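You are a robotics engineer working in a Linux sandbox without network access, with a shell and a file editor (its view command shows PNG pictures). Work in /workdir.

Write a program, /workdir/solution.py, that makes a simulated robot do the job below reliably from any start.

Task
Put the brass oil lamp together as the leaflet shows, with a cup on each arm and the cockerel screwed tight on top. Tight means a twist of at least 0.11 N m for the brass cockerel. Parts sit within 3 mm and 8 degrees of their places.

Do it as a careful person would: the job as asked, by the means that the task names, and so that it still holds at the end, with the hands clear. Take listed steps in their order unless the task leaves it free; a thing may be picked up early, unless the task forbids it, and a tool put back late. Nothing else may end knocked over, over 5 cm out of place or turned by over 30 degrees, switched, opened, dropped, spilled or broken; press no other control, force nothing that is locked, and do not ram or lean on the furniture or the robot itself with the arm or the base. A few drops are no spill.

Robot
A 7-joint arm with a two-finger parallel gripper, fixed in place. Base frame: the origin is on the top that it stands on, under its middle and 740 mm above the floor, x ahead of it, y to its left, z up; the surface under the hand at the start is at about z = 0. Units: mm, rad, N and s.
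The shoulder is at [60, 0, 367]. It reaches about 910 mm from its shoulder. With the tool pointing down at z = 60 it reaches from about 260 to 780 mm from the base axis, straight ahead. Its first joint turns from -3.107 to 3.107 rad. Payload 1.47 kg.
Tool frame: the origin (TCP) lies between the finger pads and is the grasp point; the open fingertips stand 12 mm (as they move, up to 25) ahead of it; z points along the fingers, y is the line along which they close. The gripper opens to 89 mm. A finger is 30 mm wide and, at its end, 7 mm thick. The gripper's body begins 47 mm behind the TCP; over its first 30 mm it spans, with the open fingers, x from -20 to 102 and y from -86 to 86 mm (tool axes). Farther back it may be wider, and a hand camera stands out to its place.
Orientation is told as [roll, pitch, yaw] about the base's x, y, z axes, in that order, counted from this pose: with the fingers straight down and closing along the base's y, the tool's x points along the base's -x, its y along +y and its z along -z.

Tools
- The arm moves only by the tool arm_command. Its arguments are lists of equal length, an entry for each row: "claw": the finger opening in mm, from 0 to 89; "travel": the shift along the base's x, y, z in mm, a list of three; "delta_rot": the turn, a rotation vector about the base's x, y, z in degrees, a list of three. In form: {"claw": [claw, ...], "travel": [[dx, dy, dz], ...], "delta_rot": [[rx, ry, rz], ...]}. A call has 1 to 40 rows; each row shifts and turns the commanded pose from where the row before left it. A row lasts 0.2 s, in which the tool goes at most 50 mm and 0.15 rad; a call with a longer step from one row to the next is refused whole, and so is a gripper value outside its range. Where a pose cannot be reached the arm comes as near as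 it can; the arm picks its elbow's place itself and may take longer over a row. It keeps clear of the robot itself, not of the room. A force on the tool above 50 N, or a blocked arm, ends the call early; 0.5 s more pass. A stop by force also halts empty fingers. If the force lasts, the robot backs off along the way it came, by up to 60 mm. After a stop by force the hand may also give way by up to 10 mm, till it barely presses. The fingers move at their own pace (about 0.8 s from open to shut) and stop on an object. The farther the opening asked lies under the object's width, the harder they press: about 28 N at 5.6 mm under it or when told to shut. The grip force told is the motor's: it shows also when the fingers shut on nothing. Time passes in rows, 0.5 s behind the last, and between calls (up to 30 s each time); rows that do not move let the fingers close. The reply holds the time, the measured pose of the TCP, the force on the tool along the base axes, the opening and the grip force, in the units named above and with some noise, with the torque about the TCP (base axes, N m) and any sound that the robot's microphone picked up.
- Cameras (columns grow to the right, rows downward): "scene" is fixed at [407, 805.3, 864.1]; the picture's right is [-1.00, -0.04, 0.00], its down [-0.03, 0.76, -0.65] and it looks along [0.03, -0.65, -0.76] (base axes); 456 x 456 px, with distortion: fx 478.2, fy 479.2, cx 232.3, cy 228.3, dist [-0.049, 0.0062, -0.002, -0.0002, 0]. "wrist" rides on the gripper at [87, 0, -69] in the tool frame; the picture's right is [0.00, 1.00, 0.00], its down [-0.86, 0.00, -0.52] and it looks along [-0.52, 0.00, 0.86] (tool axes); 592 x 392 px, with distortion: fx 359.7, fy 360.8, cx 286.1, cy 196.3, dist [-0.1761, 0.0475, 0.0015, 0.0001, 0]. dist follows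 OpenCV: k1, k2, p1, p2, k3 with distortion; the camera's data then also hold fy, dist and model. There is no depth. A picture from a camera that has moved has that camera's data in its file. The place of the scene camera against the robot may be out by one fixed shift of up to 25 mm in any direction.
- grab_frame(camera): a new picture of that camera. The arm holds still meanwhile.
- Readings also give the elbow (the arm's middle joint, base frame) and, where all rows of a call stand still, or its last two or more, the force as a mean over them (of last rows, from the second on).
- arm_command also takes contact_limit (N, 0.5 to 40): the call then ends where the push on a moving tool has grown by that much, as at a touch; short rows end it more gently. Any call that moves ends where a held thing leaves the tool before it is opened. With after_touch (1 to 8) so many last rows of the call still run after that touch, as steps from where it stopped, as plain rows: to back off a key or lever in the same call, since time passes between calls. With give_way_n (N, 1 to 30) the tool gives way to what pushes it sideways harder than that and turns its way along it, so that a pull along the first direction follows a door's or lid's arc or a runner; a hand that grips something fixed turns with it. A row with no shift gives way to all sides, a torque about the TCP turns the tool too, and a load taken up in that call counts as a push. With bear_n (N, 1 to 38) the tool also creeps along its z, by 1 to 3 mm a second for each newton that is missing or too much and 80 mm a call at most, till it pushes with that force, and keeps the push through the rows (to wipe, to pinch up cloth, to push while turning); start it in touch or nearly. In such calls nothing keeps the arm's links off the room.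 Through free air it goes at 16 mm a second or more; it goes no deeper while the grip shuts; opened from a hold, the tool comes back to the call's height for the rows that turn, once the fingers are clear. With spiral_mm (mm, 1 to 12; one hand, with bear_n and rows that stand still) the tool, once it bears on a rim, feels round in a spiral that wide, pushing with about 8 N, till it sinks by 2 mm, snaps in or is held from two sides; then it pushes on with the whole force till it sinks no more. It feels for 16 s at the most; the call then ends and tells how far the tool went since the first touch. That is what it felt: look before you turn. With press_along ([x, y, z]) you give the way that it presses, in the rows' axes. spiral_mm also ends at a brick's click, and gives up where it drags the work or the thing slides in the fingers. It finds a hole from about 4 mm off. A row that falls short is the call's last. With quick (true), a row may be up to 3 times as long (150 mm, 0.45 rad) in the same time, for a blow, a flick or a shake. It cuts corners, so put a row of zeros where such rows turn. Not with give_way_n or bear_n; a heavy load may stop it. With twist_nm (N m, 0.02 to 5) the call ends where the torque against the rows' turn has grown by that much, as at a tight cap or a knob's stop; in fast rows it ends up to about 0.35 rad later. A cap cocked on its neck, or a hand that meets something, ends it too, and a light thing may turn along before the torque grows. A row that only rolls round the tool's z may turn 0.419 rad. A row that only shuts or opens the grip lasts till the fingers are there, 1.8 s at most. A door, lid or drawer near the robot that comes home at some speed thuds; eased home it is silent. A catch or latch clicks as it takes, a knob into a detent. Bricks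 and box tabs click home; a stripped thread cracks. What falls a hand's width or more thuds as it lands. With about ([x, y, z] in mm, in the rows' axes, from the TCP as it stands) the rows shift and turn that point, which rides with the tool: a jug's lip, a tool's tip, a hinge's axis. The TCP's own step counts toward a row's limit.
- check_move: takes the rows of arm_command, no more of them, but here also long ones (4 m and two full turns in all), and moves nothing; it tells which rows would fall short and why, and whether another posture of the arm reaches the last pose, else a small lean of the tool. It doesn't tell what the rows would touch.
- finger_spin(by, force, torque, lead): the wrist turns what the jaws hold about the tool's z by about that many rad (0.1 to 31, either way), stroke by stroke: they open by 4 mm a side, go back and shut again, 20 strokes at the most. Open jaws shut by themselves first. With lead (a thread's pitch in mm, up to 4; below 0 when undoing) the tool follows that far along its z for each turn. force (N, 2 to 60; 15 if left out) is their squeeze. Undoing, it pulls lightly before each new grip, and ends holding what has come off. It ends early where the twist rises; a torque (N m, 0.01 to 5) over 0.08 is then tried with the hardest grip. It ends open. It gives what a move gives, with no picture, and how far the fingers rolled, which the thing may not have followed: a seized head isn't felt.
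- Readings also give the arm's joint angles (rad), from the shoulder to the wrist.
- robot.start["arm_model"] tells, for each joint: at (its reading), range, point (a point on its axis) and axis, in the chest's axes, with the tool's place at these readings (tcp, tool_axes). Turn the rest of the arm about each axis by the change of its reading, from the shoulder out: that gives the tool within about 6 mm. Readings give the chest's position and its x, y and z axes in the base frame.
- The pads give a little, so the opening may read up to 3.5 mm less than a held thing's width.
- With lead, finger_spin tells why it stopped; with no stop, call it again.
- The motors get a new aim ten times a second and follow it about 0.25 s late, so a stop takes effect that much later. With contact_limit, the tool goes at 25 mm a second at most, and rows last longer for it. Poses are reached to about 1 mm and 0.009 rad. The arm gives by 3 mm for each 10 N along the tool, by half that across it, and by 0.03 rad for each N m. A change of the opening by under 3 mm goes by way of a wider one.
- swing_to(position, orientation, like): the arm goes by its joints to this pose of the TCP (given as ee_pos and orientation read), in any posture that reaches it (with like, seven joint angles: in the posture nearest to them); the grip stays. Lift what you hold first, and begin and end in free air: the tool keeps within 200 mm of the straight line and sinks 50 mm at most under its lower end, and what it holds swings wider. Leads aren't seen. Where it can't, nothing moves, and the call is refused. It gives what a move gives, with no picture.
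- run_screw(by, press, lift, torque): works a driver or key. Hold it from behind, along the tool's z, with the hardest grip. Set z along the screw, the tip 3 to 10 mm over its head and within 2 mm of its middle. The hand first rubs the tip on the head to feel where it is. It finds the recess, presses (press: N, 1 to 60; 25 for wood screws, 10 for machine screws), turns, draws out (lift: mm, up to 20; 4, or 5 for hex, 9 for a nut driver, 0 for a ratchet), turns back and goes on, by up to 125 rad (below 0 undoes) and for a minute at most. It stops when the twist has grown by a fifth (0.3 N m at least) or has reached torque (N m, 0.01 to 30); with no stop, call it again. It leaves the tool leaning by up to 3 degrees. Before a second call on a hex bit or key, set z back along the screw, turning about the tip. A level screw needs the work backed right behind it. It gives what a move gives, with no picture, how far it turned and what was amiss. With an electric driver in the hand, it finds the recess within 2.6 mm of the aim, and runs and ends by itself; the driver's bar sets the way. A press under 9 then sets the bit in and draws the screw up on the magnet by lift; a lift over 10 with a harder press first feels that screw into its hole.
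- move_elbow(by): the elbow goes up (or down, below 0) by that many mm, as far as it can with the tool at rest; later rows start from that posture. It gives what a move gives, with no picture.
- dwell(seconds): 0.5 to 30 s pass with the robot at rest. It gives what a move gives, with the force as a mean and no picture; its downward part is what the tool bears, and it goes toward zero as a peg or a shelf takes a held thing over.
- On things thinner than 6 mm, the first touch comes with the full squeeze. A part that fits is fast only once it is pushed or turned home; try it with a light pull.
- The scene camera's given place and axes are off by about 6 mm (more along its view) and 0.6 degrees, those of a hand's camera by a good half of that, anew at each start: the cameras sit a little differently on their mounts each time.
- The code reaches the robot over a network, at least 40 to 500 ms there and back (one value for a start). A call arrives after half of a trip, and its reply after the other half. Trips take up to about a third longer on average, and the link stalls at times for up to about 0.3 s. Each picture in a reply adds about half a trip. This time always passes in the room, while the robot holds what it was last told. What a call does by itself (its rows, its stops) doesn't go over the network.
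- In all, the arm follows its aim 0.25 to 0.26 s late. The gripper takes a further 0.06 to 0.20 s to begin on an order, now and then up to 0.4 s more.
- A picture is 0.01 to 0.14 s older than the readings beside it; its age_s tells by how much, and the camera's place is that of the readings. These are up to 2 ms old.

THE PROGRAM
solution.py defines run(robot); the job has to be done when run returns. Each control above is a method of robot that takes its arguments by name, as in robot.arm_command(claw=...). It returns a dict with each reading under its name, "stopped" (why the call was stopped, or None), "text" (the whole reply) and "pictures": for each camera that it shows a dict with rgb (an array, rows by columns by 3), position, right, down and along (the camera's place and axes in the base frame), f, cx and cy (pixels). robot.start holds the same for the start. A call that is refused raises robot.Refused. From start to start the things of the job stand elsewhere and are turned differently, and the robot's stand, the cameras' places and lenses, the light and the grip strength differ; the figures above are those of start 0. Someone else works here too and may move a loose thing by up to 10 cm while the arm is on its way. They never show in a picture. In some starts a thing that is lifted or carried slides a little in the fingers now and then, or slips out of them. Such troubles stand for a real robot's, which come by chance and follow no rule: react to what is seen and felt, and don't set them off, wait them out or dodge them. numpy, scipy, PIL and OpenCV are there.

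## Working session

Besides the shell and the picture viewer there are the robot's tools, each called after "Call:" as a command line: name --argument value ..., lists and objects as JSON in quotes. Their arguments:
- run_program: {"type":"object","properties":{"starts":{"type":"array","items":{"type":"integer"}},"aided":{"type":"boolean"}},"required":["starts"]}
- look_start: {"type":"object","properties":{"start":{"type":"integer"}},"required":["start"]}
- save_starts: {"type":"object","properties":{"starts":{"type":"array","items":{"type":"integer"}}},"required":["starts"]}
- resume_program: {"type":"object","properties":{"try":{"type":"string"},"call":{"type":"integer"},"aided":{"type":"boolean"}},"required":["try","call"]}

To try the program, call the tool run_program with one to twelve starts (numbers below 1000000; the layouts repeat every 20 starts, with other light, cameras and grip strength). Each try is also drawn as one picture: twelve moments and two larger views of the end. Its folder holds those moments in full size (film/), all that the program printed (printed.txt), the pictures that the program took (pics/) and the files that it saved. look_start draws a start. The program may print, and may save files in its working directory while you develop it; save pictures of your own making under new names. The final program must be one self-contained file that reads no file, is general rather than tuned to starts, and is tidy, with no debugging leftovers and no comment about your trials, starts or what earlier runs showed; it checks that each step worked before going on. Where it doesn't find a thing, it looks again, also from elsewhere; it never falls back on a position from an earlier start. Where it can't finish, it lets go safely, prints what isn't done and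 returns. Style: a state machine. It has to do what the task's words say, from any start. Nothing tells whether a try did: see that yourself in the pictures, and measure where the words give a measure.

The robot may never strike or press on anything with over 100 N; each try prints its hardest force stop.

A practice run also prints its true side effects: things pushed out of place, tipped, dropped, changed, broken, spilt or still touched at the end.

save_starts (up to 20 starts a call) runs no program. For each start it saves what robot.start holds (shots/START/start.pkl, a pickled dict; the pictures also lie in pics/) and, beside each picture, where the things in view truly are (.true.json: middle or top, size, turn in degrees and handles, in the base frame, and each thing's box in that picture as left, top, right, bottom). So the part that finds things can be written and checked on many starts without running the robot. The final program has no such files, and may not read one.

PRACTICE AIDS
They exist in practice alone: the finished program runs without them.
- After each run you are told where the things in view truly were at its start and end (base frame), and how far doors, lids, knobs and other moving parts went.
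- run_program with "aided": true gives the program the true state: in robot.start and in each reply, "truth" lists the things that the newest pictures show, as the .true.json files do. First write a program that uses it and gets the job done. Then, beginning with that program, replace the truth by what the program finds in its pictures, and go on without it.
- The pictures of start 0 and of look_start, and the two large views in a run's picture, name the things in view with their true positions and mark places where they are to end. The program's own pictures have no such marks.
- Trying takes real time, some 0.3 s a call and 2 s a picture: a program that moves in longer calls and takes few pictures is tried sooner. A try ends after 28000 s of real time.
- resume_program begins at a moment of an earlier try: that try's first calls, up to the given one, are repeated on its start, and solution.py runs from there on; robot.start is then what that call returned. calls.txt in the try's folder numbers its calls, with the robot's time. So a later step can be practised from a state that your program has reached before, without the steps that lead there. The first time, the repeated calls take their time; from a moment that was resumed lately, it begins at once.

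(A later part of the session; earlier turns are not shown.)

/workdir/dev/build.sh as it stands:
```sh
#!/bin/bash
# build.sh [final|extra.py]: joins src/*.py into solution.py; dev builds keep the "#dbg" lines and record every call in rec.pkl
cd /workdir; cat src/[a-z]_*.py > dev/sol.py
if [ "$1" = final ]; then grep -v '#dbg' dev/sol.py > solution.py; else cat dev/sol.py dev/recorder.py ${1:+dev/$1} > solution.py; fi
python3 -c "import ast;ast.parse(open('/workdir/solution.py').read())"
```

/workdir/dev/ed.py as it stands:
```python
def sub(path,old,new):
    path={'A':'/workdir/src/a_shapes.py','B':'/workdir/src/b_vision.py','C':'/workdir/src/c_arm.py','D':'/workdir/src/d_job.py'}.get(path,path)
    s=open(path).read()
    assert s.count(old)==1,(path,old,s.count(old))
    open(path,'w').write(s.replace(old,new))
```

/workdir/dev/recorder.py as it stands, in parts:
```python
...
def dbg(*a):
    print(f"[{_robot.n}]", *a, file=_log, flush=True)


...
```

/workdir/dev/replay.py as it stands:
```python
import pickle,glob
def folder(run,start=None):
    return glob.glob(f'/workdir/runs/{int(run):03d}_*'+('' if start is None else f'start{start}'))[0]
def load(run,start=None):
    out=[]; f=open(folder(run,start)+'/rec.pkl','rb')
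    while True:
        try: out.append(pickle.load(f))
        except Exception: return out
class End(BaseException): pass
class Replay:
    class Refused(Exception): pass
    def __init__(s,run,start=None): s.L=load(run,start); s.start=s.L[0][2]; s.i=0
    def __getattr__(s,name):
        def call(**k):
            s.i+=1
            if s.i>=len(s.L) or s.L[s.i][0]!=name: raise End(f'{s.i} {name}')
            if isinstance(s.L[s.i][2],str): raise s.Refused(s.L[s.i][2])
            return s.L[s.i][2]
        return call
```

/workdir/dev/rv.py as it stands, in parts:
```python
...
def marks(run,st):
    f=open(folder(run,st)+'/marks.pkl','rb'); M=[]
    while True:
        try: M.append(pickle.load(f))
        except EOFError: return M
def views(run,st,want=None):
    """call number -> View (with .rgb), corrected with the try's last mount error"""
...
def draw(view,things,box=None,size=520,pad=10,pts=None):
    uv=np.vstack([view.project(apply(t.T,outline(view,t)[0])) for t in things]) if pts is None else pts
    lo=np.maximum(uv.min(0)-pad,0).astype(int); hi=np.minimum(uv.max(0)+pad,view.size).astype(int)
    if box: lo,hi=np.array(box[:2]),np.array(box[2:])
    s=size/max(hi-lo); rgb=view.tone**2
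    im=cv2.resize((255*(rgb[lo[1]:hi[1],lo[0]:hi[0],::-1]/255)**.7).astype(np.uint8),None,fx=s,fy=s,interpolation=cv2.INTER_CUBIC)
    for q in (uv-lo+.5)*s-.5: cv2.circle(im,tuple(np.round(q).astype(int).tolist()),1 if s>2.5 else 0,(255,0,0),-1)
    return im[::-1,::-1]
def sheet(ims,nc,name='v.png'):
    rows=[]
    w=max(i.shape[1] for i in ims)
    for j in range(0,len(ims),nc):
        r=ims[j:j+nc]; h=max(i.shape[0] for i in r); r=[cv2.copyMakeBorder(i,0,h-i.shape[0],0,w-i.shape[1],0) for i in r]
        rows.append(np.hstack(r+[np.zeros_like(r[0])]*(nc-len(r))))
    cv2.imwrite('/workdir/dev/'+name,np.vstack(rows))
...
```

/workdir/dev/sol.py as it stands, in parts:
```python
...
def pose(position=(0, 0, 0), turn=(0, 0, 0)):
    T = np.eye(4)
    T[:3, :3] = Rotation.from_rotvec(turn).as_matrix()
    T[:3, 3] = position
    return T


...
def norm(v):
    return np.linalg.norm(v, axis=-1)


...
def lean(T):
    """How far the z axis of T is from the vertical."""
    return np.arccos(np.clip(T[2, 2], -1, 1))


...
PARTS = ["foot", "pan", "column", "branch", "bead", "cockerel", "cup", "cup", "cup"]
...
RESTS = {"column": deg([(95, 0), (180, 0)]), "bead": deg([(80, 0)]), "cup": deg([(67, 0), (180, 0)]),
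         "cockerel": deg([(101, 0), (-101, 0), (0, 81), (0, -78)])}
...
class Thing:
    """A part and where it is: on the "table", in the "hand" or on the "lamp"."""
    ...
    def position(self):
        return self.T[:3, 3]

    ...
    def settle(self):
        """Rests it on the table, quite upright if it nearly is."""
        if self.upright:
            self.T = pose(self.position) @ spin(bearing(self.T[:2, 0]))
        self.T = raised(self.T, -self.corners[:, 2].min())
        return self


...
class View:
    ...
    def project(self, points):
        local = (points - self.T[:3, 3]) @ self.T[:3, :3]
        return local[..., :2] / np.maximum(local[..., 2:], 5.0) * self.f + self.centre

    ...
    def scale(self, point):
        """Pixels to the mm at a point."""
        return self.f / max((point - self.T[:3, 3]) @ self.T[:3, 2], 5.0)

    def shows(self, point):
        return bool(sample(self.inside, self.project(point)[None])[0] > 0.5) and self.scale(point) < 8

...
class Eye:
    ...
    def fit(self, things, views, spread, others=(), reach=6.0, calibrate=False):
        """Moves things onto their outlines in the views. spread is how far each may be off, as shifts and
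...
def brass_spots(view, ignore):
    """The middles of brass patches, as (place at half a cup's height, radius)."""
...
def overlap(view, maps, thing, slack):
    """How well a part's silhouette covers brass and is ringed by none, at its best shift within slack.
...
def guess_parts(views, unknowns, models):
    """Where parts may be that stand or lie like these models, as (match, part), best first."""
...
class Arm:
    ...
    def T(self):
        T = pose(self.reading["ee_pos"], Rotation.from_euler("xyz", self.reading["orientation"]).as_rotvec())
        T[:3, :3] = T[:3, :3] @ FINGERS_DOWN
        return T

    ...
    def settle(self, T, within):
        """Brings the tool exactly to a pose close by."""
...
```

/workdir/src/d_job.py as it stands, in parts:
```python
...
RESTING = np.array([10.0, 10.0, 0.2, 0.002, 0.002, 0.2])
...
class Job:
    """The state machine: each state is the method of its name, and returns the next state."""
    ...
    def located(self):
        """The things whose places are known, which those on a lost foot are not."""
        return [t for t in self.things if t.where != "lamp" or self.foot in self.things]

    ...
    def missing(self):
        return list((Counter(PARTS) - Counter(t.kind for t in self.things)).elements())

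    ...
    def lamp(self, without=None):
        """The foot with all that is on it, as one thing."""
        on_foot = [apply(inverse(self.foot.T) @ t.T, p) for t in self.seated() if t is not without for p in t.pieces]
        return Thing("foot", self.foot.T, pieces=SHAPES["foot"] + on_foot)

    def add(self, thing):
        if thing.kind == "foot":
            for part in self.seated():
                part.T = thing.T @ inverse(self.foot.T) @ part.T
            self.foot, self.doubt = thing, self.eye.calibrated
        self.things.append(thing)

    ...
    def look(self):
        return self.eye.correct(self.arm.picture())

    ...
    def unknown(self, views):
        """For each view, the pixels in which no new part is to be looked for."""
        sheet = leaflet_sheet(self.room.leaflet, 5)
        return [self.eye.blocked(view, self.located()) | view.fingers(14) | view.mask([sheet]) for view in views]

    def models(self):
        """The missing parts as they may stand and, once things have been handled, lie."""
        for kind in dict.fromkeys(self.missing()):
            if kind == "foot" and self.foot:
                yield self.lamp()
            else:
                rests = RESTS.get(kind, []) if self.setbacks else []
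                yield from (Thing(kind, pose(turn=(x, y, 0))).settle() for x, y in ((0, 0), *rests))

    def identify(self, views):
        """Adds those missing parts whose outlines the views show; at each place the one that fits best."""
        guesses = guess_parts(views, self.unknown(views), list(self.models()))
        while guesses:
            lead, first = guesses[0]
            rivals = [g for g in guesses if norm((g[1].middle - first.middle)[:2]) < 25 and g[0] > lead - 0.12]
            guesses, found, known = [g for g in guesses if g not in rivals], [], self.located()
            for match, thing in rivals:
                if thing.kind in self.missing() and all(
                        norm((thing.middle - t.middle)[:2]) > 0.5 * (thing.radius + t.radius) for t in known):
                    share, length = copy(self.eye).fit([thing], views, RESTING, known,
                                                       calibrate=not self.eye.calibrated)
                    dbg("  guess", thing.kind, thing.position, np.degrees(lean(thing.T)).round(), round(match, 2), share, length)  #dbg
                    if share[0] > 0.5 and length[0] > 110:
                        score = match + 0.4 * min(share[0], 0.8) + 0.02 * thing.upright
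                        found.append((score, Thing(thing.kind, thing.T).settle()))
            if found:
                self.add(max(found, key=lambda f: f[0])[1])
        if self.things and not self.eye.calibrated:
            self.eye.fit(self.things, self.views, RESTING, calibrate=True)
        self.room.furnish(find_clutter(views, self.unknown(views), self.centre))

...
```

```bash
cd /workdir && cat dev/rv.py; for s in 89 90 91; do echo == $s; grep -B9 -A6 "SEARCH" runs/026_start$s/log.txt | cut -c1-170; done
```

```text
# helpers for offline work on recorded tries
import pickle,cv2,numpy as np,sol
from sol import *
from replay import load,folder
np.set_printoptions(precision=2,suppress=True,linewidth=170)
sol.dbg=print; sol.checkpoint=lambda *a:None
def marks(run,st):
    f=open(folder(run,st)+'/marks.pkl','rb'); M=[]
    while True:
        try: M.append(pickle.load(f))
        except EOFError: return M
def views(run,st,want=None):
    """call number -> View (with .rgb), corrected with the try's last mount error"""
    L=load(run,st); R=type('R',(),{'start':L[0][2]}); A=Arm(R); eye=Eye(); V={}
    try: eye.error=marks(run,st)[-1]['error']; eye.calibrated=True
    except FileNotFoundError: pass
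    for i,(n,k,r) in enumerate(L):
        if n=='grab_frame':
            if want is None or i in want:
                R.grab_frame=lambda camera:r; V[i]=eye.correct(A.picture())
        elif isinstance(r,dict) and 'ee_pos' in r: A.reading=r
    return V,eye
def things_at(run,st,n):
    m=[m for m in marks(run,st) if m['n']<=n][-1]
    return [Thing(t[0],t[1],t[2]) for t in m['things']],m
def draw(view,things,box=None,size=520,pad=10,pts=None):
    uv=np.vstack([view.project(apply(t.T,outline(view,t)[0])) for t in things]) if pts is None else pts
    lo=np.maximum(uv.min(0)-pad,0).astype(int); hi=np.minimum(uv.max(0)+pad,view.size).astype(int)
    if box: lo,hi=np.array(box[:2]),np.array(box[2:])
    s=size/max(hi-lo); rgb=view.tone**2
    im=cv2.resize((255*(rgb[lo[1]:hi[1],lo[0]:hi[0],::-1]/255)**.7).astype(np.uint8),None,fx=s,fy=s,interpolation=cv2.INTER_CUBIC)
    for q in (uv-lo+.5)*s-.5: cv2.circle(im,tuple(np.round(q).astype(int).tolist()),1 if s>2.5 else 0,(255,0,0),-1)
    return im[::-1,::-1]
def sheet(ims,nc,name='v.png'):
    rows=[]
    w=max(i.shape[1] for i in ims)
    for j in range(0,len(ims),nc):
        r=ims[j:j+nc]; h=max(i.shape[0] for i in r); r=[cv2.copyMakeBorder(i,0,h-i.shape[0],0,w-i.shape[1],0) for i in r]
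        rows.append(np.hstack(r+[np.zeros_like(r[0])]*(nc-len(r))))
    cv2.imwrite('/workdir/dev/'+name,np.vstack(rows))
def job_at(run,st,n,robot=None):
    """a Job in the state of the last mark up to call n"""
    L=load(run,st); th,m=things_at(run,st,n)
    j=Job(robot or type('R',(),{'start':L[0][2]})); j.things[:]=th; j.foot=[t for t in th if t.kind=='foot'][0]
    j.part=None if m['part'] is None else th[m['part']]; j.eye.error=m['error']; j.eye.calibrated=True
    j.room.leaflet,j.room.fixed,j.room.fence=m['leaflet'],m['fixed'],m['fence']; vars(j).update(m['extra']); j.arm.claw=m['claw']
    j.arm.load=None if m['grip'] is None else (j.part,m['grip'])
    j.arm.reading=[r for _,_,r in L[:n+1] if isinstance(r,dict) and 'ee_pos' in r][-1]
    return j
== 89
[140] branch [0.94] [  0.03   0.12 127.9 ] [ 0.12  0.02 -0.04]
[140] CHOOSE bead 330.6
[140] MEASURE cockerel 330.6
[144] [0.79] [ 49.91 239.47   0.13] 0.0 0.12900283513418098
[144] PICK cockerel 345.2
[148]   sees cockerel [0.79] [133.] [0.38 0.29 0.7 ] 0.5
[148] [ 50.06 239.53   0.28] (29.6, -45) heading [-236.  -45.] True [ 0.39  0.81  1.62  2.28 -0.65  1.87 -2.78]
[150] None [-0.08 -0.1  87.37]
[151]   sees cockerel [0.83] [223.] [-0.19  0.02  0.06] 0.2
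[153] SEARCH cockerel 375.7
[164]   guess cockerel [ 50.04 239.94   0.33] 0.0 0.69 [0.7] [343.]
[164]   guess cockerel [ 49.09 240.58   0.41] 0.0 0.68 [0.56] [341.]
[164] CHOOSE cockerel 396.5
[164] MEASURE cockerel 396.5
[169] [0.77] [ 49.7  239.61   0.08] 0.0 0.07435761115471529
[169] PICK cockerel 427.8
== 90
[239] VERIFY cockerel 529.0
[244] lamp [0.76] [285.59  50.29  -0.26] [ 0.79 -0.36 -0.  ]
[244] cockerel [0.79] [  0.6   -0.17 189.87] [ 0.32 -0.1   1.44]
[244] branch [0.8] [  0.03  -0.22 127.4 ] [ 0.31 -0.06 -0.38]
[244] CHOOSE cockerel 535.4
[244] MEASURE cup 535.4
[248] [0.88] [743.18 426.2    0.04] 0.0 0.038070067987929404
[248] PICK cup 547.5
[250]   sees cup [0.] [241.] [0. 0. 0.] 0.0
[250] SEARCH cup 552.3
[257]   guess cup [752.05 481.43  -0.1 ] 0.0 0.83 [0.72] [295.]
[257]   guess cup [775.58 497.65  11.16] 67.0 0.74 [0.41] [310.]
[257] CHOOSE cup 566.3
[257] MEASURE cup 566.3
[261] [0.9] [751.86 481.41  -0.25] 0.0 -0.2552686662207936
[261] PICK cup 577.4
== 91
[51] pan [0.91] [-0.43 -0.56 39.45] [ 0.14 -0.16 -1.45]
[51] CHOOSE pan 130.1
[51] MEASURE column 130.1
[55] [0.88] [457.27 -66.11   0.19] 0.1 0.17408154061696315
[55] PICK column 142.6
[57]   sees column [0.84] [319.] [-0.51 -1.54 -0.67] 0.5
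[57] [457.29 -66.19   0.32] (28, 40) heading [-111.   40.] True [ 0.13  0.42  0.02  2.19 -0.72  1.04 -0.53]
[59] None [-0.47 -0.29 -0.17]
[60]   sees column [0.02] [366.] [-0.88  2.73 -2.2 ] 3.2
[62] SEARCH column 153.8
[69]   guess column [513.83  -6.1    0.06] 0.0 0.84 [0.9] [438.]
[69]   guess column [513.81  -6.13   0.12] 0.0 0.84 [0.92] [444.]
[69]   guess column [513.8   -6.12   0.12] 0.0 0.84 [0.9] [449.]
[69]   guess column [511.7   -5.15  65.74] 180.0 0.81 [0.39] [423.]
[69]   guess column [511.77  -5.03  65.73] 180.0 0.81 [0.39] [420.]
[69]   guess column [511.74  -5.08  65.74] 180.0 0.81 [0.4] [409.]
```

```bash
cd /workdir && sed -n 61,110p runs/026_start88/log.txt | grep -v "0\.[0-3][0-9]*\] \[" | cut -c1-170; grep -B8 -A8 "SEARCH" runs/026_start88/log.txt | tail -18 | cut -c1-170; cat dev/t_ident.py
```

```text
[54]   guess cup [788.71 364.92  10.98] 67.0 0.79 [0.74] [324.]
[54]   guess cup [777.17 344.01  34.08] 180.0 0.74 [0.58] [328.]
[54]   guess cup [451.54 383.34   0.01] 0.0 0.8 [0.82] [324.]
[54]   guess cup [456.98 405.3   10.99] 67.0 0.75 [0.75] [316.]
[54]   guess cup [450.59 387.8   34.05] 180.0 0.72 [0.75] [321.]
[54]   guess cup [736.54 439.12   0.02] 0.0 0.79 [0.81] [211.]
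[54]   guess cup [745.71 466.65  10.97] 67.0 0.76 [0.68] [212.]
[54]   guess bead [368.81 -84.35   0.03] 0.0 0.78 [0.63] [323.]
[54]   guess bead [ 363.08 -100.63   13.92] 80.0 0.74 [0.55] [331.]
[54]   guess column [362.91 -97.21  -0.01] 0.0 0.68 [0.86] [471.]
[54]   guess branch [492.36  40.59   0.  ] 0.0 0.71 [0.83] [1742.]
[54]   guess cockerel [492.93  42.21   0.03] 0.0 0.62 [0.54] [373.]
[54]   guess cockerel [ 201.88 -378.98   17.69] 101.0 0.72 [0.49] [85.]
[54]   guess cockerel [ 201.55 -381.53   17.69] 101.0 0.71 [0.48] [83.]
[54]   guess column [ 187.47 -369.44   20.73] 95.0 0.7 [0.42] [115.]
[54]   guess cockerel [ 201.34 -380.95   17.69] 101.0 0.7 [0.44] [84.]
[54]   guess cockerel [ 201.89 -379.91   17.7 ] 101.0 0.69 [0.49] [85.]
[54]   guess cockerel [ 237.16 -412.47   17.69] 101.0 0.65 [0.44] [84.]
[54]   guess column [732.81 432.17  20.72] 95.0 0.58 [0.] [69.]
[54]   guess column [  27.64 -234.97   20.72] 95.0 0.67 [0.46] [91.]
--
[92]   stopped in row 7:  [ 0.29 -0.72 -0.07] [0.3, -0.7, -2.7]
[92] RELEASE pan 308.9
[95] VERIFY pan 316.9
[99] lamp [0.8] [356.01 201.51  -0.12] [ 0.68 -0.25 -0.  ]
[99] pan [0.98] [ 0.13  0.15 40.  ] [ 0.19 -0.16 -1.01]
[99] CHOOSE pan 322.4
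[99] MEASURE column 322.4
[106] [0.18] [318.79  26.95  65.22] 179.2 -0.9792958295311394
[106] SEARCH column 346.1
[112]   guess column [364.69 -94.39  -0.33] 0.0 0.87 [0.9] [416.]
[112]   guess column [364.72 -94.4   -0.36] 0.0 0.87 [0.89] [419.]
[112]   guess column [362.48 -93.32  65.56] 180.0 0.77 [0.31] [411.]
[112]   guess column [362.33 -93.26  65.65] 180.0 0.76 [0.32] [411.]
[112]   guess bead [319.47  26.55  -0.1 ] 0.0 0.86 [0.81] [331.]
[112] CHOOSE column 361.1
[112] MEASURE column 361.1
[116] [0.92] [364.64 -94.11   0.37] 0.1 0.341969929343937
from rv import *
import time,sys
for run,st,n0,n1 in eval(sys.argv[1]):
    V,eye=views(run,st,range(n0+1,n1+1))
    L=load(run,st); th,m=things_at(run,st,n0)
    j=Job(type('R',(),{'start':L[0][2]})); j.things[:]=th
    j.foot=next((t for t in th if t.kind=='foot'),None) or Thing('foot',m['foot'])
    j.eye.error=m['error']; j.eye.calibrated=True; j.room.leaflet=m['leaflet']; j.setbacks=1; j.homes=m['extra']['homes']
    print('==',st,n0,j.missing(),list(V)); t=time.time()
    j.identify(list(V.values())); new=[t for t in j.things if t not in th]
    print(j.missing(),round(time.time()-t,1),[(t.kind,t.position.round(),round(np.degrees(lean(t.T)))) for t in new])
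    j.arm.reading=[r for _,_,r in L[:n1+1] if isinstance(r,dict) and 'ee_pos' in r][-1]; j.room.floor=0
    for t in new:
        if not t.upright:
            for (h,end,serves),over,q in itertools.islice(j.pickings(t),3): print('  ',t.kind,h.width,h.tilt,serves,np.degrees(tilt_of(end)).round())
```

```bash
cd /workdir/dev && export OMP_NUM_THREADS=1 OPENBLAS_NUM_THREADS=1 && python3 - <<'E'
from rv import *
V,eye=views(26,88,range(0,14))
ims=[]
c=Thing('column',pose((364.6,-94.1,0))); b=Thing('bead',pose((319.5,26.5,0)))
for n,v in V.items():
    for t in (c,b):
        if v.shows(t.middle):
            p=v.project(t.middle).astype(int); box=(max(p[0]-45,0),max(p[1]-45,0),p[0]+45,p[1]+45)
            ims.append(draw(v,[t],box=box,size=220))
            m=(v.brass[box[1]:box[3],box[0]:box[2]]*255).astype(np.uint8)
            ims.append(cv2.cvtColor(cv2.resize(m,ims[-1].shape[1::-1]),cv2.COLOR_GRAY2BGR)[::-1,::-1])
            print(n,t.kind)
sheet(ims,6)
E
```

```text
5 bead
7 column
7 bead
9 column
9 bead
11 column
11 bead
13 column
```

View /workdir/dev/v.png

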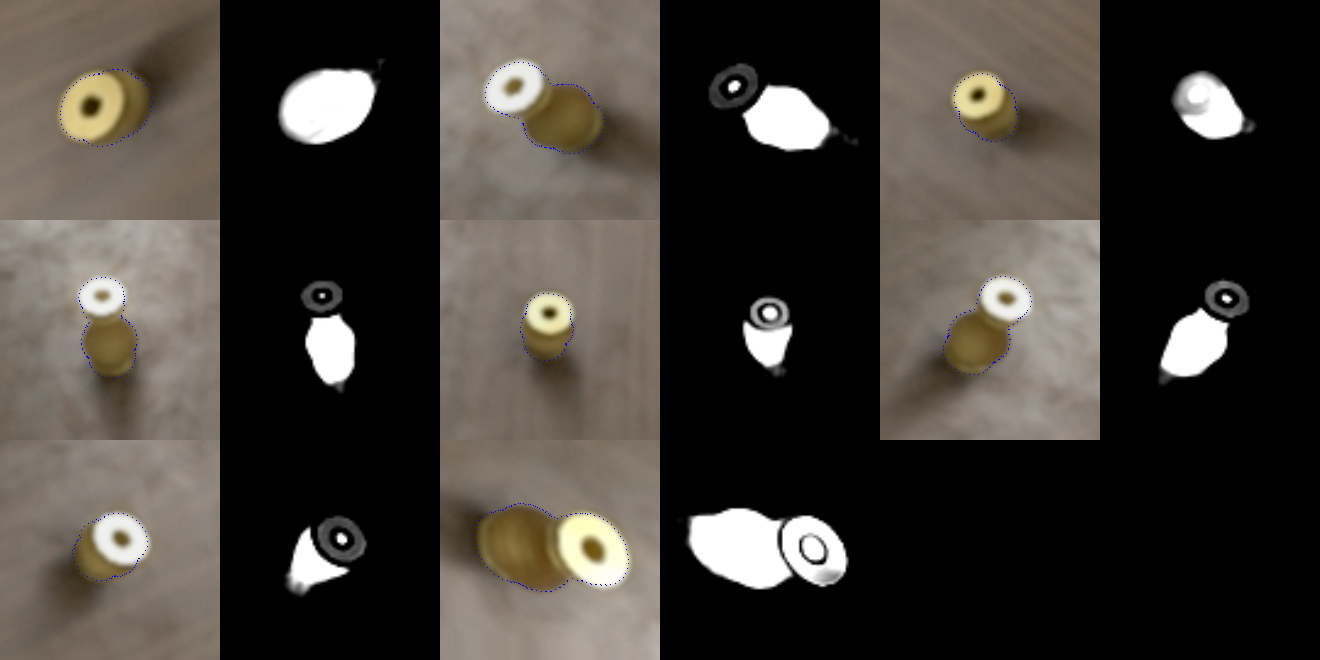

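```bash
cd /workdir/dev && ls ../runs | wc -l; ls ../runs/*/rec.pkl | wc -l; ls ../runs/*/marks.pkl | sed 's/.*runs.//;s/_.*//' | uniq -c | tr '\n' ' '; cat > t_survey.py <<'E'
# t_survey.py module part: first-survey identification on all recorded tries against the layout's usual places
import sys,glob,re,pickle,time,os,importlib,numpy as np
from rv import marks
from replay import load
M=importlib.import_module(sys.argv[1]); M.dbg=lambda *a:None
tries=[(int(a),int(b)) for p in sorted(glob.glob('../runs/*/marks.pkl')) for a,b in re.findall(r'(\d+)_start(\d+)',p) if int(a)>=int(os.environ.get('FROM',12)) and int(a) not in (22,23,24)]
if not os.path.exists('ref.pkl'):
    ref={}
    for r,s in tries:
        ms=[m for m in marks(r,s) if m['state']=='MEASURE']
        if ms: ref.setdefault(s%20,[]).append([(k,T[:2,3]) for k,T,w in ms[0]['things']])
    best={}
    for l,c in ref.items():
        sc=[sum(any(k==k2 and np.linalg.norm(p-p2)<12 for k2,p2 in o) for k,p in a for o in c) for a in c]
        best[l]=c[int(np.argmax(sc))]
    pickle.dump(best,open('ref.pkl','wb'))
ref=pickle.load(open('ref.pkl','rb'))
k,n=map(int,sys.argv[2].split('/')); bad=tot=0; t0=time.time()
for r,s in tries[k::n]:
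    ms=marks(r,s)
    if len(ms)<2 or ms[0]['state']!='SURVEY' or ms[1]['leaflet'] is None: continue
    L=load(r,s)[:ms[1]['n']+1]; R=type('R',(),{'start':L[0][2]}); j=M.Job(R)
    for name,kw,o in L:
        if name=='grab_frame': R.grab_frame=lambda camera:o; j.views.append(j.look())
        elif isinstance(o,dict) and 'ee_pos' in o: j.arm.reading=o
    j.room.leaflet=ms[1]['leaflet']; j.identify(j.views)
    wrong=[(t.kind,t.position[:2].round().tolist()) for t in j.things if not any(k_==t.kind and np.linalg.norm(p-t.position[:2])<25 for k_,p in ref[s%20])]
    tot+=1
    if wrong or j.missing(): bad+=1; print(r,s,'wrong',wrong,'missing',j.missing(),flush=True)
print(bad,'of',tot,round((time.time()-t0)/tot,1),'s')
E
cp sol.py sol_old.py
python3 - <<'E'
from ed import sub
s=open('/workdir/src/d_job.py').read()
a=s.index('    def identify(self, views):'); b=s.index('        if self.things and not self.eye.calibrated:')
new='''    def identify(self, views):
        """Adds those missing parts whose outlines the views show, the best fitting first.
        Until a guess has been fitted, it ranks as high as a full outline would make it."""
        def score(match, thing, share=1.0):
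            return match + 0.4 * min(share, 0.8) + 0.02 * thing.upright

        queue = [(score(*guess), False, *guess) for guess in guess_parts(views, self.unknown(views), self.models())]
        while queue:
            queue.sort(key=lambda entry: entry[0])
            (_, fitted, match, thing), known = queue.pop(), self.located()
            if thing.kind not in self.missing() or any(
                    norm((thing.middle - t.middle)[:2]) < 0.5 * (thing.radius + t.radius) for t in known):
                continue
            if fitted:
                self.add(Thing(thing.kind, thing.T).settle())
                continue
            share, length = copy(self.eye).fit([thing], views, RESTING, known, calibrate=not self.eye.calibrated)
            dbg("  guess", thing.kind, thing.position, np.degrees(lean(thing.T)).round(), round(match, 2), share, length)  #dbg
            if share[0] > 0.5 and length[0] > 110:
                queue.append((score(match, thing, share[0]), True, match, thing))
'''
open('/workdir/src/d_job.py','w').write(s[:a]+new+s[b:])
sub('D','''        for kind in dict.fromkeys(self.missing()):
            if kind == "foot" and self.foot:
                yield self.lamp()
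            else:
                rests = RESTS.get(kind, []) if self.setbacks else []
                yield from (Thing(kind, pose(turn=(x, y, 0))).settle() for x, y in ((0, 0), *rests))
''','''        return [self.lamp() if kind == "foot" and self.foot else Thing(kind, pose(turn=(x, y, 0))).settle()
                for kind in dict.fromkeys(self.missing())
                for x, y in ((0, 0), *(RESTS.get(kind, []) if self.setbacks else []))]
''')
E
./build.sh; cp sol.py sol_a.py
python3 - <<'E'
from ed import sub
sub('B','''                                glint).astype(np.float32)
''','''                                glint).astype(np.float32)
        self.glare = (rgb.min(2) > 205) & (self.brass < 0.5)
''')
sub('B','''    sights = [(view, ((~unknown).astype(np.float32), view.brass * ~unknown)) for view, unknown in zip(views, unknowns)]
''','''    telling = [(~unknown & ~view.glare).astype(np.float32) for view, unknown in zip(views, unknowns)]
    sights = [(view, (known, view.brass * known)) for view, known in zip(views, telling)]
''')
E
./build.sh; cp sol.py sol_b.py
export OMP_NUM_THREADS=1 OPENBLAS_NUM_THREADS=1
timeout 100 python3 t_survey.py sol_old 0/40
```

```text
100
92
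      1 006       1 007       2 008       3 009       2 012      10 013       2 014       2 015       4 016      10 017       4 018      12 019       6 020      12 021       6 025      12 026 12 18 wrong [] missing ['cup']
1 of 3 21.0 s
```

```bash
cd /workdir/dev && export OMP_NUM_THREADS=1 OPENBLAS_NUM_THREADS=1 && (FROM=15 python3 t_survey.py sol_a 0/1 > a.txt 2>&1 &) ; (FROM=15 python3 t_survey.py sol_b 0/1 > b.txt 2>&1 &) ; python3 - <<'E'
import glob,re,pickle,numpy as np
from rv import marks
from collections import Counter
from sol import PARTS
ref=pickle.load(open('ref.pkl','rb')); print(sorted(ref))
for p in sorted(glob.glob('../runs/*/marks.pkl')):
    r,s=map(int,re.findall(r'(\d+)_start(\d+)',p)[0])
    if r<15: continue
    ms=marks(r,s)
    if len(ms)<2 or ms[0]['state']!='SURVEY': continue
    th=ms[1]['things']
    wrong=[(k,T[:2,3].round().tolist()) for k,T,w in th if not any(k_==k and np.linalg.norm(q-T[:2,3])<25 for k_,q in ref[s%20])]
    miss=list((Counter(PARTS)-Counter(k for k,_,_ in th)).elements())
    if wrong or miss: print(r,s,'wrong',wrong,'missing',miss)
E
sleep 500; cat a.txt; echo; cat b.txt
```

```text
[0, 1, 2, 3, 4, 5, 6, 7, 8, 9, 10, 11, 12, 13, 14, 15, 16, 17, 18, 19]
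16 15 wrong [] missing ['branch']
16 17 wrong [] missing ['branch']
17 39 wrong [('pan', [446.0, 298.0]), ('foot', [189.0, 334.0])] missing []
18 15 wrong [] missing ['branch']
19 48 wrong [('column', [367.0, -95.0]), ('bead', [321.0, 25.0])] missing []
19 58 wrong [] missing ['branch']
20 67 wrong [] missing ['branch']
21 68 wrong [('column', [364.0, -93.0]), ('bead', [319.0, 27.0])] missing ['pan']
25 70 wrong [] missing ['branch']
26 84 wrong [] missing ['branch']
26 87 wrong [] missing ['branch']
26 88 wrong [] missing ['column']
16 15 wrong [] missing ['branch']
16 17 wrong [] missing ['branch']
18 15 wrong [] missing ['branch']
19 48 wrong [('bead', [321.0, 25.0]), ('column', [367.0, -95.0])] missing []

16 15 wrong [] missing ['branch']
16 17 wrong [] missing ['branch']
18 15 wrong [] missing ['branch']
19 48 wrong [('bead', [321.0, 25.0]), ('column', [367.0, -95.0])] missing []
```

```bash
cd /workdir && for r in 026_start84 026_start87 025_start70; do echo == $r; grep -m14 -E "guess branch|SEARCH|CALIB|SURVEY" runs/$r/log.txt | cut -c1-120; done; sleep 540; cat dev/a.txt; echo; cat dev/b.txt
```

```text
== 026_start84
[0] SURVEY  0.0
[13]   guess branch [ -23.02 -248.67    0.02] 0.0 0.45 [0.21] [253.]
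[13]   guess branch [   9.86 -252.19    0.01] 0.0 0.47 [0.21] [331.]
[13]   guess branch [ 285.76 -453.04   -0.  ] 0.0 0.5 [0.28] [69.]
[13]   guess branch [ 284.38 -454.61   -0.  ] 0.0 0.5 [0.29] [68.]
[13]   guess branch [  77.15 -343.68   -0.01] 0.0 0.45 [0.17] [413.]
[13]   guess branch [  30.55 -240.17    0.  ] 0.0 0.45 [0.1] [404.]
[13] SEARCH  19.7
[19]   guess branch [375.53 -75.54   0.  ] 0.0 0.51 [0.78] [1418.]
[19]   guess branch [375.53 -75.54   0.  ] 0.0 0.51 [0.78] [1418.]
[19] CALIBRATE  63.5
== 026_start87
[0] SURVEY  0.0
[13]   guess branch [ -24.84 -308.91    0.  ] 0.0 0.49 [0.17] [172.]
[13]   guess branch [  77.93 -205.72    0.01] 0.0 0.48 [0.23] [381.]
[13]   guess branch [  82.95 -350.65    0.  ] 0.0 0.5 [0.15] [207.]
[13]   guess branch [  -9.53 -384.33    0.  ] 0.0 0.49 [0.13] [111.]
[13]   guess branch [  73.39 -242.94    0.01] 0.0 0.48 [0.19] [396.]
[13]   guess branch [  73.15 -243.77    0.  ] 0.0 0.48 [0.19] [394.]
[13]   guess branch [  77.18 -203.78    0.01] 0.0 0.46 [0.21] [382.]
[13] SEARCH  25.5
[19]   guess branch [ 234.41 -412.25   -0.01] 0.0 0.58 [0.27] [128.]
[19]   guess branch [338.61 -94.98  -0.01] 0.0 0.57 [0.81] [1473.]
[19]   guess branch [338.6  -94.98  -0.01] 0.0 0.57 [0.81] [1470.]
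[19] CALIBRATE  72.2
[28] SEARCH  100.0
== 025_start70
[0] SURVEY  0.0
[13]   guess branch [ -22.74 -314.85   -0.  ] 0.0 0.47 [0.29] [188.]
[13]   guess branch [ -21.27 -313.83    0.  ] 0.0 0.46 [0.31] [193.]
[13]   guess branch [ 190.32 -492.83   -0.  ] 0.0 0.52 [0.2] [91.]
[13]   guess branch [-127.54 -392.35   -0.  ] 0.0 0.49 [0.22] [120.]
[13]   guess branch [ 161.1  -463.5    -0.01] 0.0 0.48 [0.2] [179.]
[13]   guess branch [ 161.75 -461.65   -0.  ] 0.0 0.47 [0.2] [179.]
[13]   guess branch [   6.67 -309.35    0.01] 0.0 0.46 [0.24] [203.]
[13] SEARCH  21.8
[19]   guess branch [ 275.01 -253.69   -0.02] 0.0 0.49 [0.74] [629.]
[19]   guess branch [ 274.97 -253.58   -0.03] 0.0 0.49 [0.74] [632.]
[19] CALIBRATE  55.7
16 15 wrong [] missing ['branch']
16 17 wrong [] missing ['branch']
18 15 wrong [] missing ['branch']
19 48 wrong [('bead', [321.0, 25.0]), ('column', [367.0, -95.0])] missing []
19 58 wrong [] missing ['branch']
20 67 wrong [] missing ['branch']
21 68 wrong [('bead', [319.0, 27.0]), ('column', [364.0, -93.0])] missing ['pan']
25 70 wrong [] missing ['branch']

16 15 wrong [] missing ['branch']
16 17 wrong [] missing ['branch']
18 15 wrong [] missing ['branch']
19 48 wrong [('bead', [321.0, 25.0]), ('column', [367.0, -95.0])] missing []
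19 58 wrong [] missing ['branch']
20 67 wrong [] missing ['branch']
21 68 wrong [('bead', [319.0, 27.0]), ('column', [364.0, -93.0])] missing ['pan']
21 75 wrong [] missing ['branch']
25 70 wrong [] missing ['branch']
```

```bash
cd /workdir/dev && export OMP_NUM_THREADS=1 OPENBLAS_NUM_THREADS=1 && cat > t_branch.py <<'E'
from rv import *
import sys
ims=[]
for r,s,kind in eval(sys.argv[1]):
    ms=marks(r,s); L=load(r,s)[:ms[1]['n']+1]; R=type('R',(),{'start':L[0][2]}); j=Job(R)
    for name,kw,o in L:
        if name=='grab_frame': R.grab_frame=lambda camera:o; j.views.append(j.look())
        elif isinstance(o,dict) and 'ee_pos' in o: j.arm.reading=o
    j.room.leaflet=ms[1]['leaflet']
    m=[m for m in ms if m['state']=='MEASURE'][0]
    b=[Thing(k,T) for k,T,w in m['things'] if k==kind][0]
    unk=j.unknown(j.views)
    spots=sorted((x for v,u in zip(j.views,unk) for x in brass_spots(v,u)),key=lambda s:-s[1]); seeds=[]
    for p,rad in spots:
        if all(norm(p-o)>max(16,z) for o,z in seeds): seeds.append((p,rad))
    print(r,s,b.position.round(),len(seeds),[(i,(p-b.position)[:2].round().tolist(),round(float(z),1)) for i,(p,z) in enumerate(seeds) if norm((p-b.position)[:2])<40])
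    tell=[(~u&~v.glare).astype(np.float32) for v,u in zip(j.views,unk)]
    for v,k in zip(j.views,tell):
        if v.shows(b.middle):
            a,sh,mv=overlap(v,(k,v.brass*k),b,14); print('   ',round(v.scale(b.middle),2),round(a,2),round(sh,2),mv.round())
            if len(ims)<24:
                p=v.project(b.middle).astype(int); box=(max(p[0]-80,0),max(p[1]-80,0),p[0]+80,p[1]+80)
                ims.append(draw(v,[b],box=box,size=200))
                ims.append(cv2.cvtColor(cv2.resize((v.brass[box[1]:box[3],box[0]:box[2]]*255).astype(np.uint8),ims[-1].shape[1::-1]),cv2.COLOR_GRAY2BGR)[::-1,::-1])
sheet(ims,8)
E
python3 t_branch.py '[(26,84,"branch"),(26,87,"branch"),(25,70,"branch"),(20,67,"branch"),(21,75,"branch"),(19,58,"branch"),(21,68,"pan")]'
```

```text
26 84 [376. -75.   0.] 40 [(7, [-4.0, -3.0], 15.3), (31, [6.0, 22.0], 5.8), (33, [27.0, 26.0], 5.6)]
    0.71 0.51 0.98 [5. 7. 0.]
    0.63 0.44 0.92 [ 0. 10.  0.]
    0.66 0.53 0.96 [-5.  5. -0.]
    0.79 0.67 0.84 [-4. -1.  0.]
26 87 [339. -95.   0.] 34 [(15, [3.0, -0.0], 13.4), (20, [8.0, 23.0], 8.8)]
    0.68 0.59 1.0 [ 2.  2. -0.]
    0.58 0.42 0.93 [2. 4. 0.]
    0.63 0.43 0.84 [2. 5. 0.]
    0.84 0.65 0.67 [1. 5. 0.]
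25 70 [ 275. -254.    0.] 41 [(16, [9.0, 10.0], 11.3), (22, [-3.0, -14.0], 8.0)]
    0.66 0.55 0.85 [ 2. -1.  0.]
    0.53 0.42 0.88 [4. 3. 0.]
    0.58 0.44 0.39 [7. 8. 0.]
20 67 [339. -95.   0.] 37 [(16, [6.0, 12.0], 11.8), (31, [5.0, -8.0], 6.1), (36, [14.0, 35.0], 4.8)]
    0.68 0.44 0.94 [7. 5. 0.]
    0.59 0.45 0.94 [6. 6. 0.]
    0.64 0.49 0.92 [4. 4. 0.]
    0.84 0.63 0.68 [4. 3. 0.]
21 75 [ 327. -152.    0.] 42 [(12, [-1.0, 5.0], 14.5)]
    0.69 0.63 0.97 [4. 1. 0.]
    0.59 0.59 0.93 [ 3.  6. -0.]
    0.63 0.53 0.92 [-0.  6. -0.]
    0.83 0.61 0.61 [-1.  4.  0.]
19 58 [ 137. -281.    0.] 28 [(14, [15.0, 6.0], 11.1)]
    0.67 0.36 0.94 [ 6. -1.  0.]
    0.56 0.34 0.92 [ 9. -0. -0.]
    0.62 0.46 0.98 [6. 4. 0.]
21 68 [597. 212.   0.] 63 [(0, [5.0, -7.0], 65.4)]
    0.69 0.88 1.0 [-1. -3.  0.]
    0.75 0.88 1.0 [ 4. -3.  0.]
    0.82 0.88 0.56 [1. 1. 0.]
    0.83 0.89 0.52 [-0.  2.  0.]
    0.75 0.9 1.0 [-2.  2.  0.]
    0.69 0.89 1.0 [-3. -1.  0.]
```

View /workdir/dev/v.png

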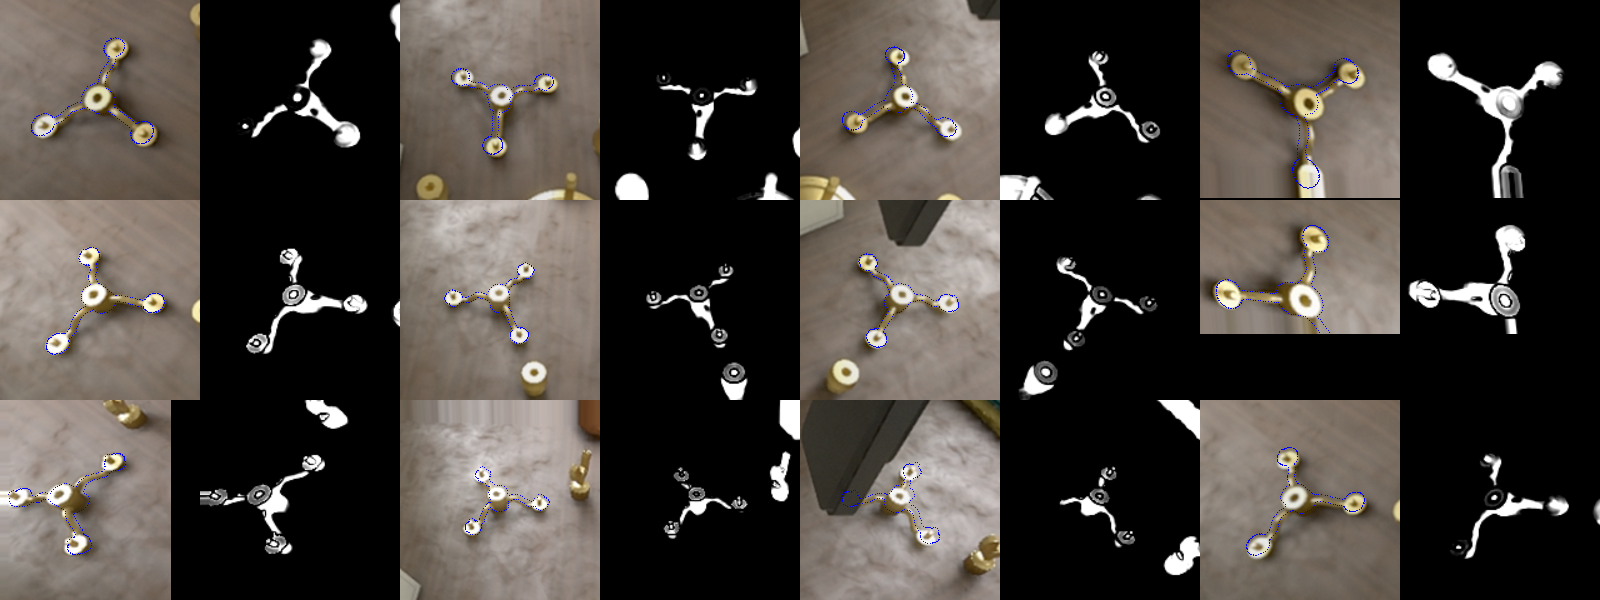

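```bash
cd /workdir/dev && export OMP_NUM_THREADS=1 OPENBLAS_NUM_THREADS=1 && cat a.txt | tail -4; echo; tail -4 b.txt; pkill -f t_survey; python3 - <<'E'
from ed import sub
sub('B','''        self.glare = (rgb.min(2) > 205) & (self.brass < 0.5)
''','''        grey = rgb.mean(2)
        glare = (grey / (cv2.medianBlur(grey.astype(np.uint8), 61) + 1.0) - 1.2) / 0.15
        self.metal = np.maximum(self.brass, glare.clip(0, 1)).astype(np.float32)
''')
sub('B','''    telling = [(~unknown & ~view.glare).astype(np.float32) for view, unknown in zip(views, unknowns)]
    sights = [(view, (known, view.brass * known)) for view, known in zip(views, telling)]
''','''    sights = [(view, ((~unknown).astype(np.float32), view.metal * ~unknown)) for view, unknown in zip(views, unknowns)]
''')
E
./build.sh; sed -i 's/(~u&~v.glare)/(~u)/; s/v\.brass/v.metal/g' t_branch.py
python3 t_branch.py '[(26,84,"branch"),(26,87,"branch"),(25,70,"branch"),(20,67,"branch"),(21,75,"branch"),(19,58,"branch"),(26,88,"bead")]' | tr '\n' ' ' | sed 's/ \([12][0-9] [0-9][0-9] \[\)/\n\1/g' | sed 's/\[ *-\?[0-9]*\. *-\?[0-9]*\. *-\?0\.\]//g' | cut -c1-260; grep -m12 guess ../runs/021_start68/log.txt
```

```text
20 67 wrong [] missing ['branch']
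21 68 wrong [('bead', [319.0, 27.0]), ('column', [364.0, -93.0])] missing ['pan']
25 70 wrong [] missing ['branch']
26 84 wrong [] missing ['branch']

21 68 wrong [('bead', [319.0, 27.0]), ('column', [364.0, -93.0])] missing ['pan']
21 75 wrong [] missing ['branch']
25 70 wrong [] missing ['branch']
26 84 wrong [] missing ['branch']
26 84  40 [(7, [-4.0, -3.0], 15.3), (31, [6.0, 22.0], 5.8), (33, [27.0, 26.0], 5.6)]     0.71 0.76 1.0      0.63 0.75 1.0      0.66 0.74 1.0      0.79 0.74 0.84 
26 87  34 [(15, [3.0, -0.0], 13.4), (20, [8.0, 23.0], 8.8)]     0.68 0.73 1.0      0.58 0.68 1.0      0.63 0.71 1.0      0.84 0.76 0.68 
25 70  41 [(16, [9.0, 10.0], 11.3), (22, [-3.0, -14.0], 8.0)]     0.66 0.72 0.94      0.53 0.6 1.0      0.58 0.61 0.46 
20 67  37 [(16, [6.0, 12.0], 11.8), (31, [5.0, -8.0], 6.1), (36, [14.0, 35.0], 4.8)]     0.68 0.75 1.0      0.59 0.7 1.0      0.64 0.7 1.0      0.84 0.76 0.71 
21 75  42 [(12, [-1.0, 5.0], 14.5)]     0.69 0.76 1.0      0.59 0.71 1.0      0.63 0.69 1.0      0.83 0.73 0.66 
19 58  28 [(14, [15.0, 6.0], 11.1)]     0.67 0.7 1.0      0.56 0.67 1.0      0.62 0.65 1.0 
26 88  43 [(5, [-2.0, -3.0], 17.2), (9, [-6.0, -33.0], 14.0)]     0.7 0.74 1.0      0.6 0.77 1.0      0.64 0.78 1.0      0.82 0.76 1.0  
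[13]   guess foot [355.89 202.73  -0.  ] 0.0 0.86 [0.98] [1491.]
[13]   guess pan [344.17 205.47  -0.13] 0.0 0.76 [0.97] [2022.]
[13]   guess cup [452.8  384.07   0.  ] 0.0 0.82 [0.78] [308.]
[13]   guess cup [781.9  347.53   0.01] 0.0 0.82 [0.81] [294.]
[13]   guess cup [741.74 442.3    0.01] 0.0 0.81 [0.83] [206.]
[13]   guess bead [370.   -84.17   0.03] 0.0 0.78 [0.58] [318.]
[13]   guess column [364.02 -94.85  -0.  ] 0.0 0.71 [0.89] [468.]
[13]   guess bead [320.6   27.98   0.01] 0.0 0.75 [0.88] [304.]
[13]   guess bead [320.54  28.04   0.01] 0.0 0.75 [0.88] [312.]
[13]   guess branch [492.9   40.45   0.  ] 0.0 0.73 [0.77] [1740.]
[13]   guess cockerel [493.27  42.19   0.02] 0.0 0.62 [0.55] [365.]
[13]   guess cockerel [ 210.52 -217.67   -0.02] 0.0 0.67 [0.82] [249.]
```

View /workdir/dev/v.png

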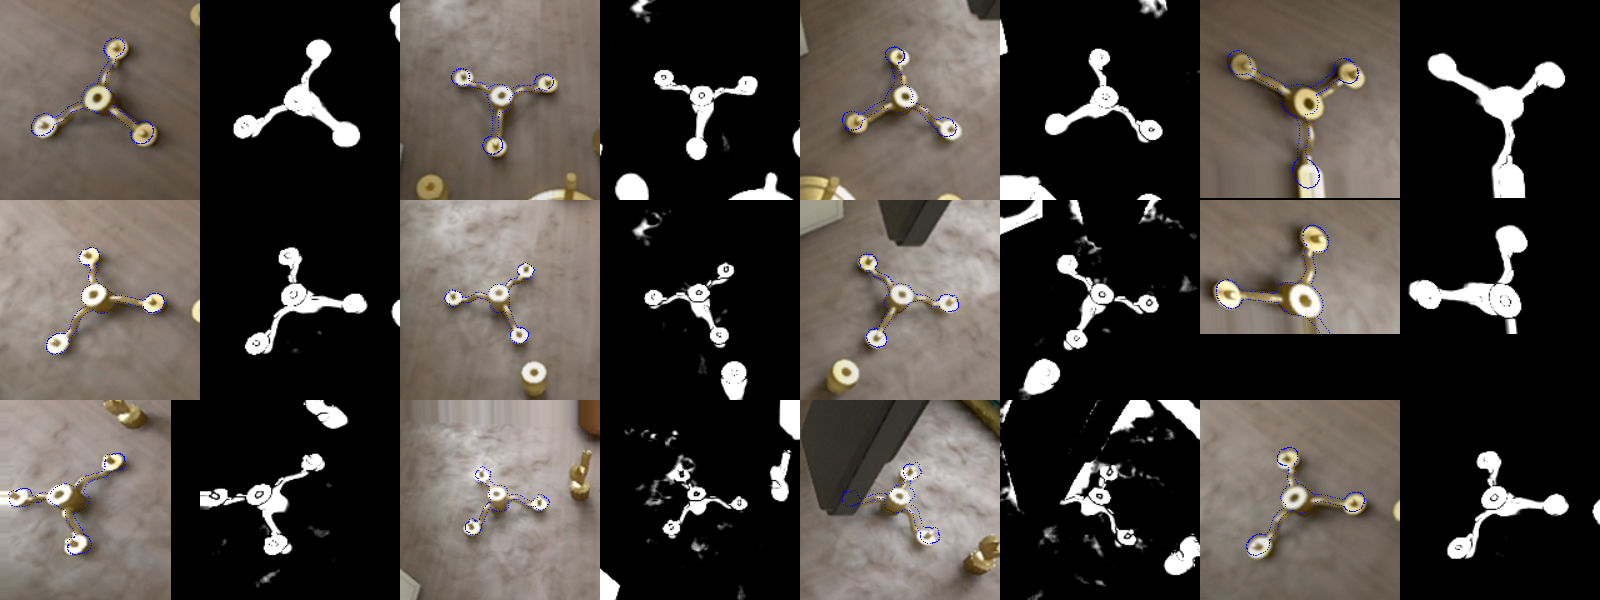

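```bash
cd /workdir/dev && export OMP_NUM_THREADS=1 OPENBLAS_NUM_THREADS=1 && python3 - <<'E'
import pickle,numpy as np
r=pickle.load(open('ref.pkl','rb'))
r[8]=[x for x in r[8] if x[0] not in('bead','column')]+[('bead',np.array([320,26.])),('column',np.array([365,-94.]))]
pickle.dump(r,open('ref.pkl','wb'))
E
cp sol.py sol_b.py; (FROM=13 python3 t_survey.py sol_b 0/2 > a.txt 2>&1 &) ; (FROM=13 python3 t_survey.py sol_b 1/2 > b.txt 2>&1 &) ; sleep 575; cat a.txt b.txt
```

```text
13 6 wrong [] missing ['branch']
21 68 wrong [] missing ['pan']
```

```bash
cd /workdir/dev && for i in $(seq 57); do pgrep -f t_survey >/dev/null || break; sleep 10; done; cat a.txt b.txt
```

```text
0 of 40 16.4 s
13 6 wrong [] missing ['branch']
21 68 wrong [] missing ['pan']
2 of 40 16.8 s
```

```bash
cd /workdir/dev && export OMP_NUM_THREADS=1 OPENBLAS_NUM_THREADS=1 && pgrep -af t_survey; python3 t_branch.py '[(21,68,"pan"),(13,6,"branch")]'; python3 - <<'E'
from rv import *
for r,s in ((21,68),(13,6)):
    ms=marks(r,s); L=load(r,s)[:ms[1]['n']+1]; R=type('R',(),{'start':L[0][2]}); j=Job(R)
    for name,kw,o in L:
        if name=='grab_frame': R.grab_frame=lambda camera:o; j.views.append(j.look())
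        elif isinstance(o,dict) and 'ee_pos' in o: j.arm.reading=o
    j.room.leaflet=ms[1]['leaflet']
    G=guess_parts(j.views,j.unknown(j.views),j.models())
    print(r,s,[(round(m,2),t.kind,t.position[:2].round().tolist()) for m,t in G if t.kind in (('pan','foot') if r==21 else ('branch',))])
E
```

```text
21 68 [597. 212.   0.] 63 [(0, [5.0, -7.0], 65.4)]
    0.69 0.89 1.0 [-1. -3.  0.]
    0.75 0.89 1.0 [ 4. -3.  0.]
    0.82 0.89 0.56 [1. 1. 0.]
    0.83 0.89 0.52 [-0.  2.  0.]
    0.75 0.9 1.0 [-2.  2.  0.]
    0.69 0.9 1.0 [-3. -1.  0.]
13 6 [273. -90.   0.] 31 [(13, [14.0, 19.0], 10.4), (20, [-16.0, -3.0], 6.3)]
    0.65 0.75 1.0 [-5. -4.  0.]
    0.58 0.74 1.0 [ 1. -7. -0.]
    0.66 0.72 1.0 [ 6.  0. -0.]
21 68 [(np.float64(0.9), 'foot', [357.0, 202.0]), (np.float64(0.8), 'foot', [596.0, 204.0]), (np.float64(0.8), 'pan', [354.0, 203.0])]
13 6 [(np.float64(0.71), 'branch', [274.0, -94.0]), (np.float64(0.7), 'branch', [273.0, -94.0]), (np.float64(0.51), 'branch', [-9.0, -347.0]), (np.float64(0.51), 'branch', [-82.0, -374.0]), (np.float64(0.5), 'branch', [164.0, -470.0]), (np.float64(0.49), 'branch', [-20.0, -271.0]), (np.float64(0.46), 'branch', [19.0, -286.0])]
```

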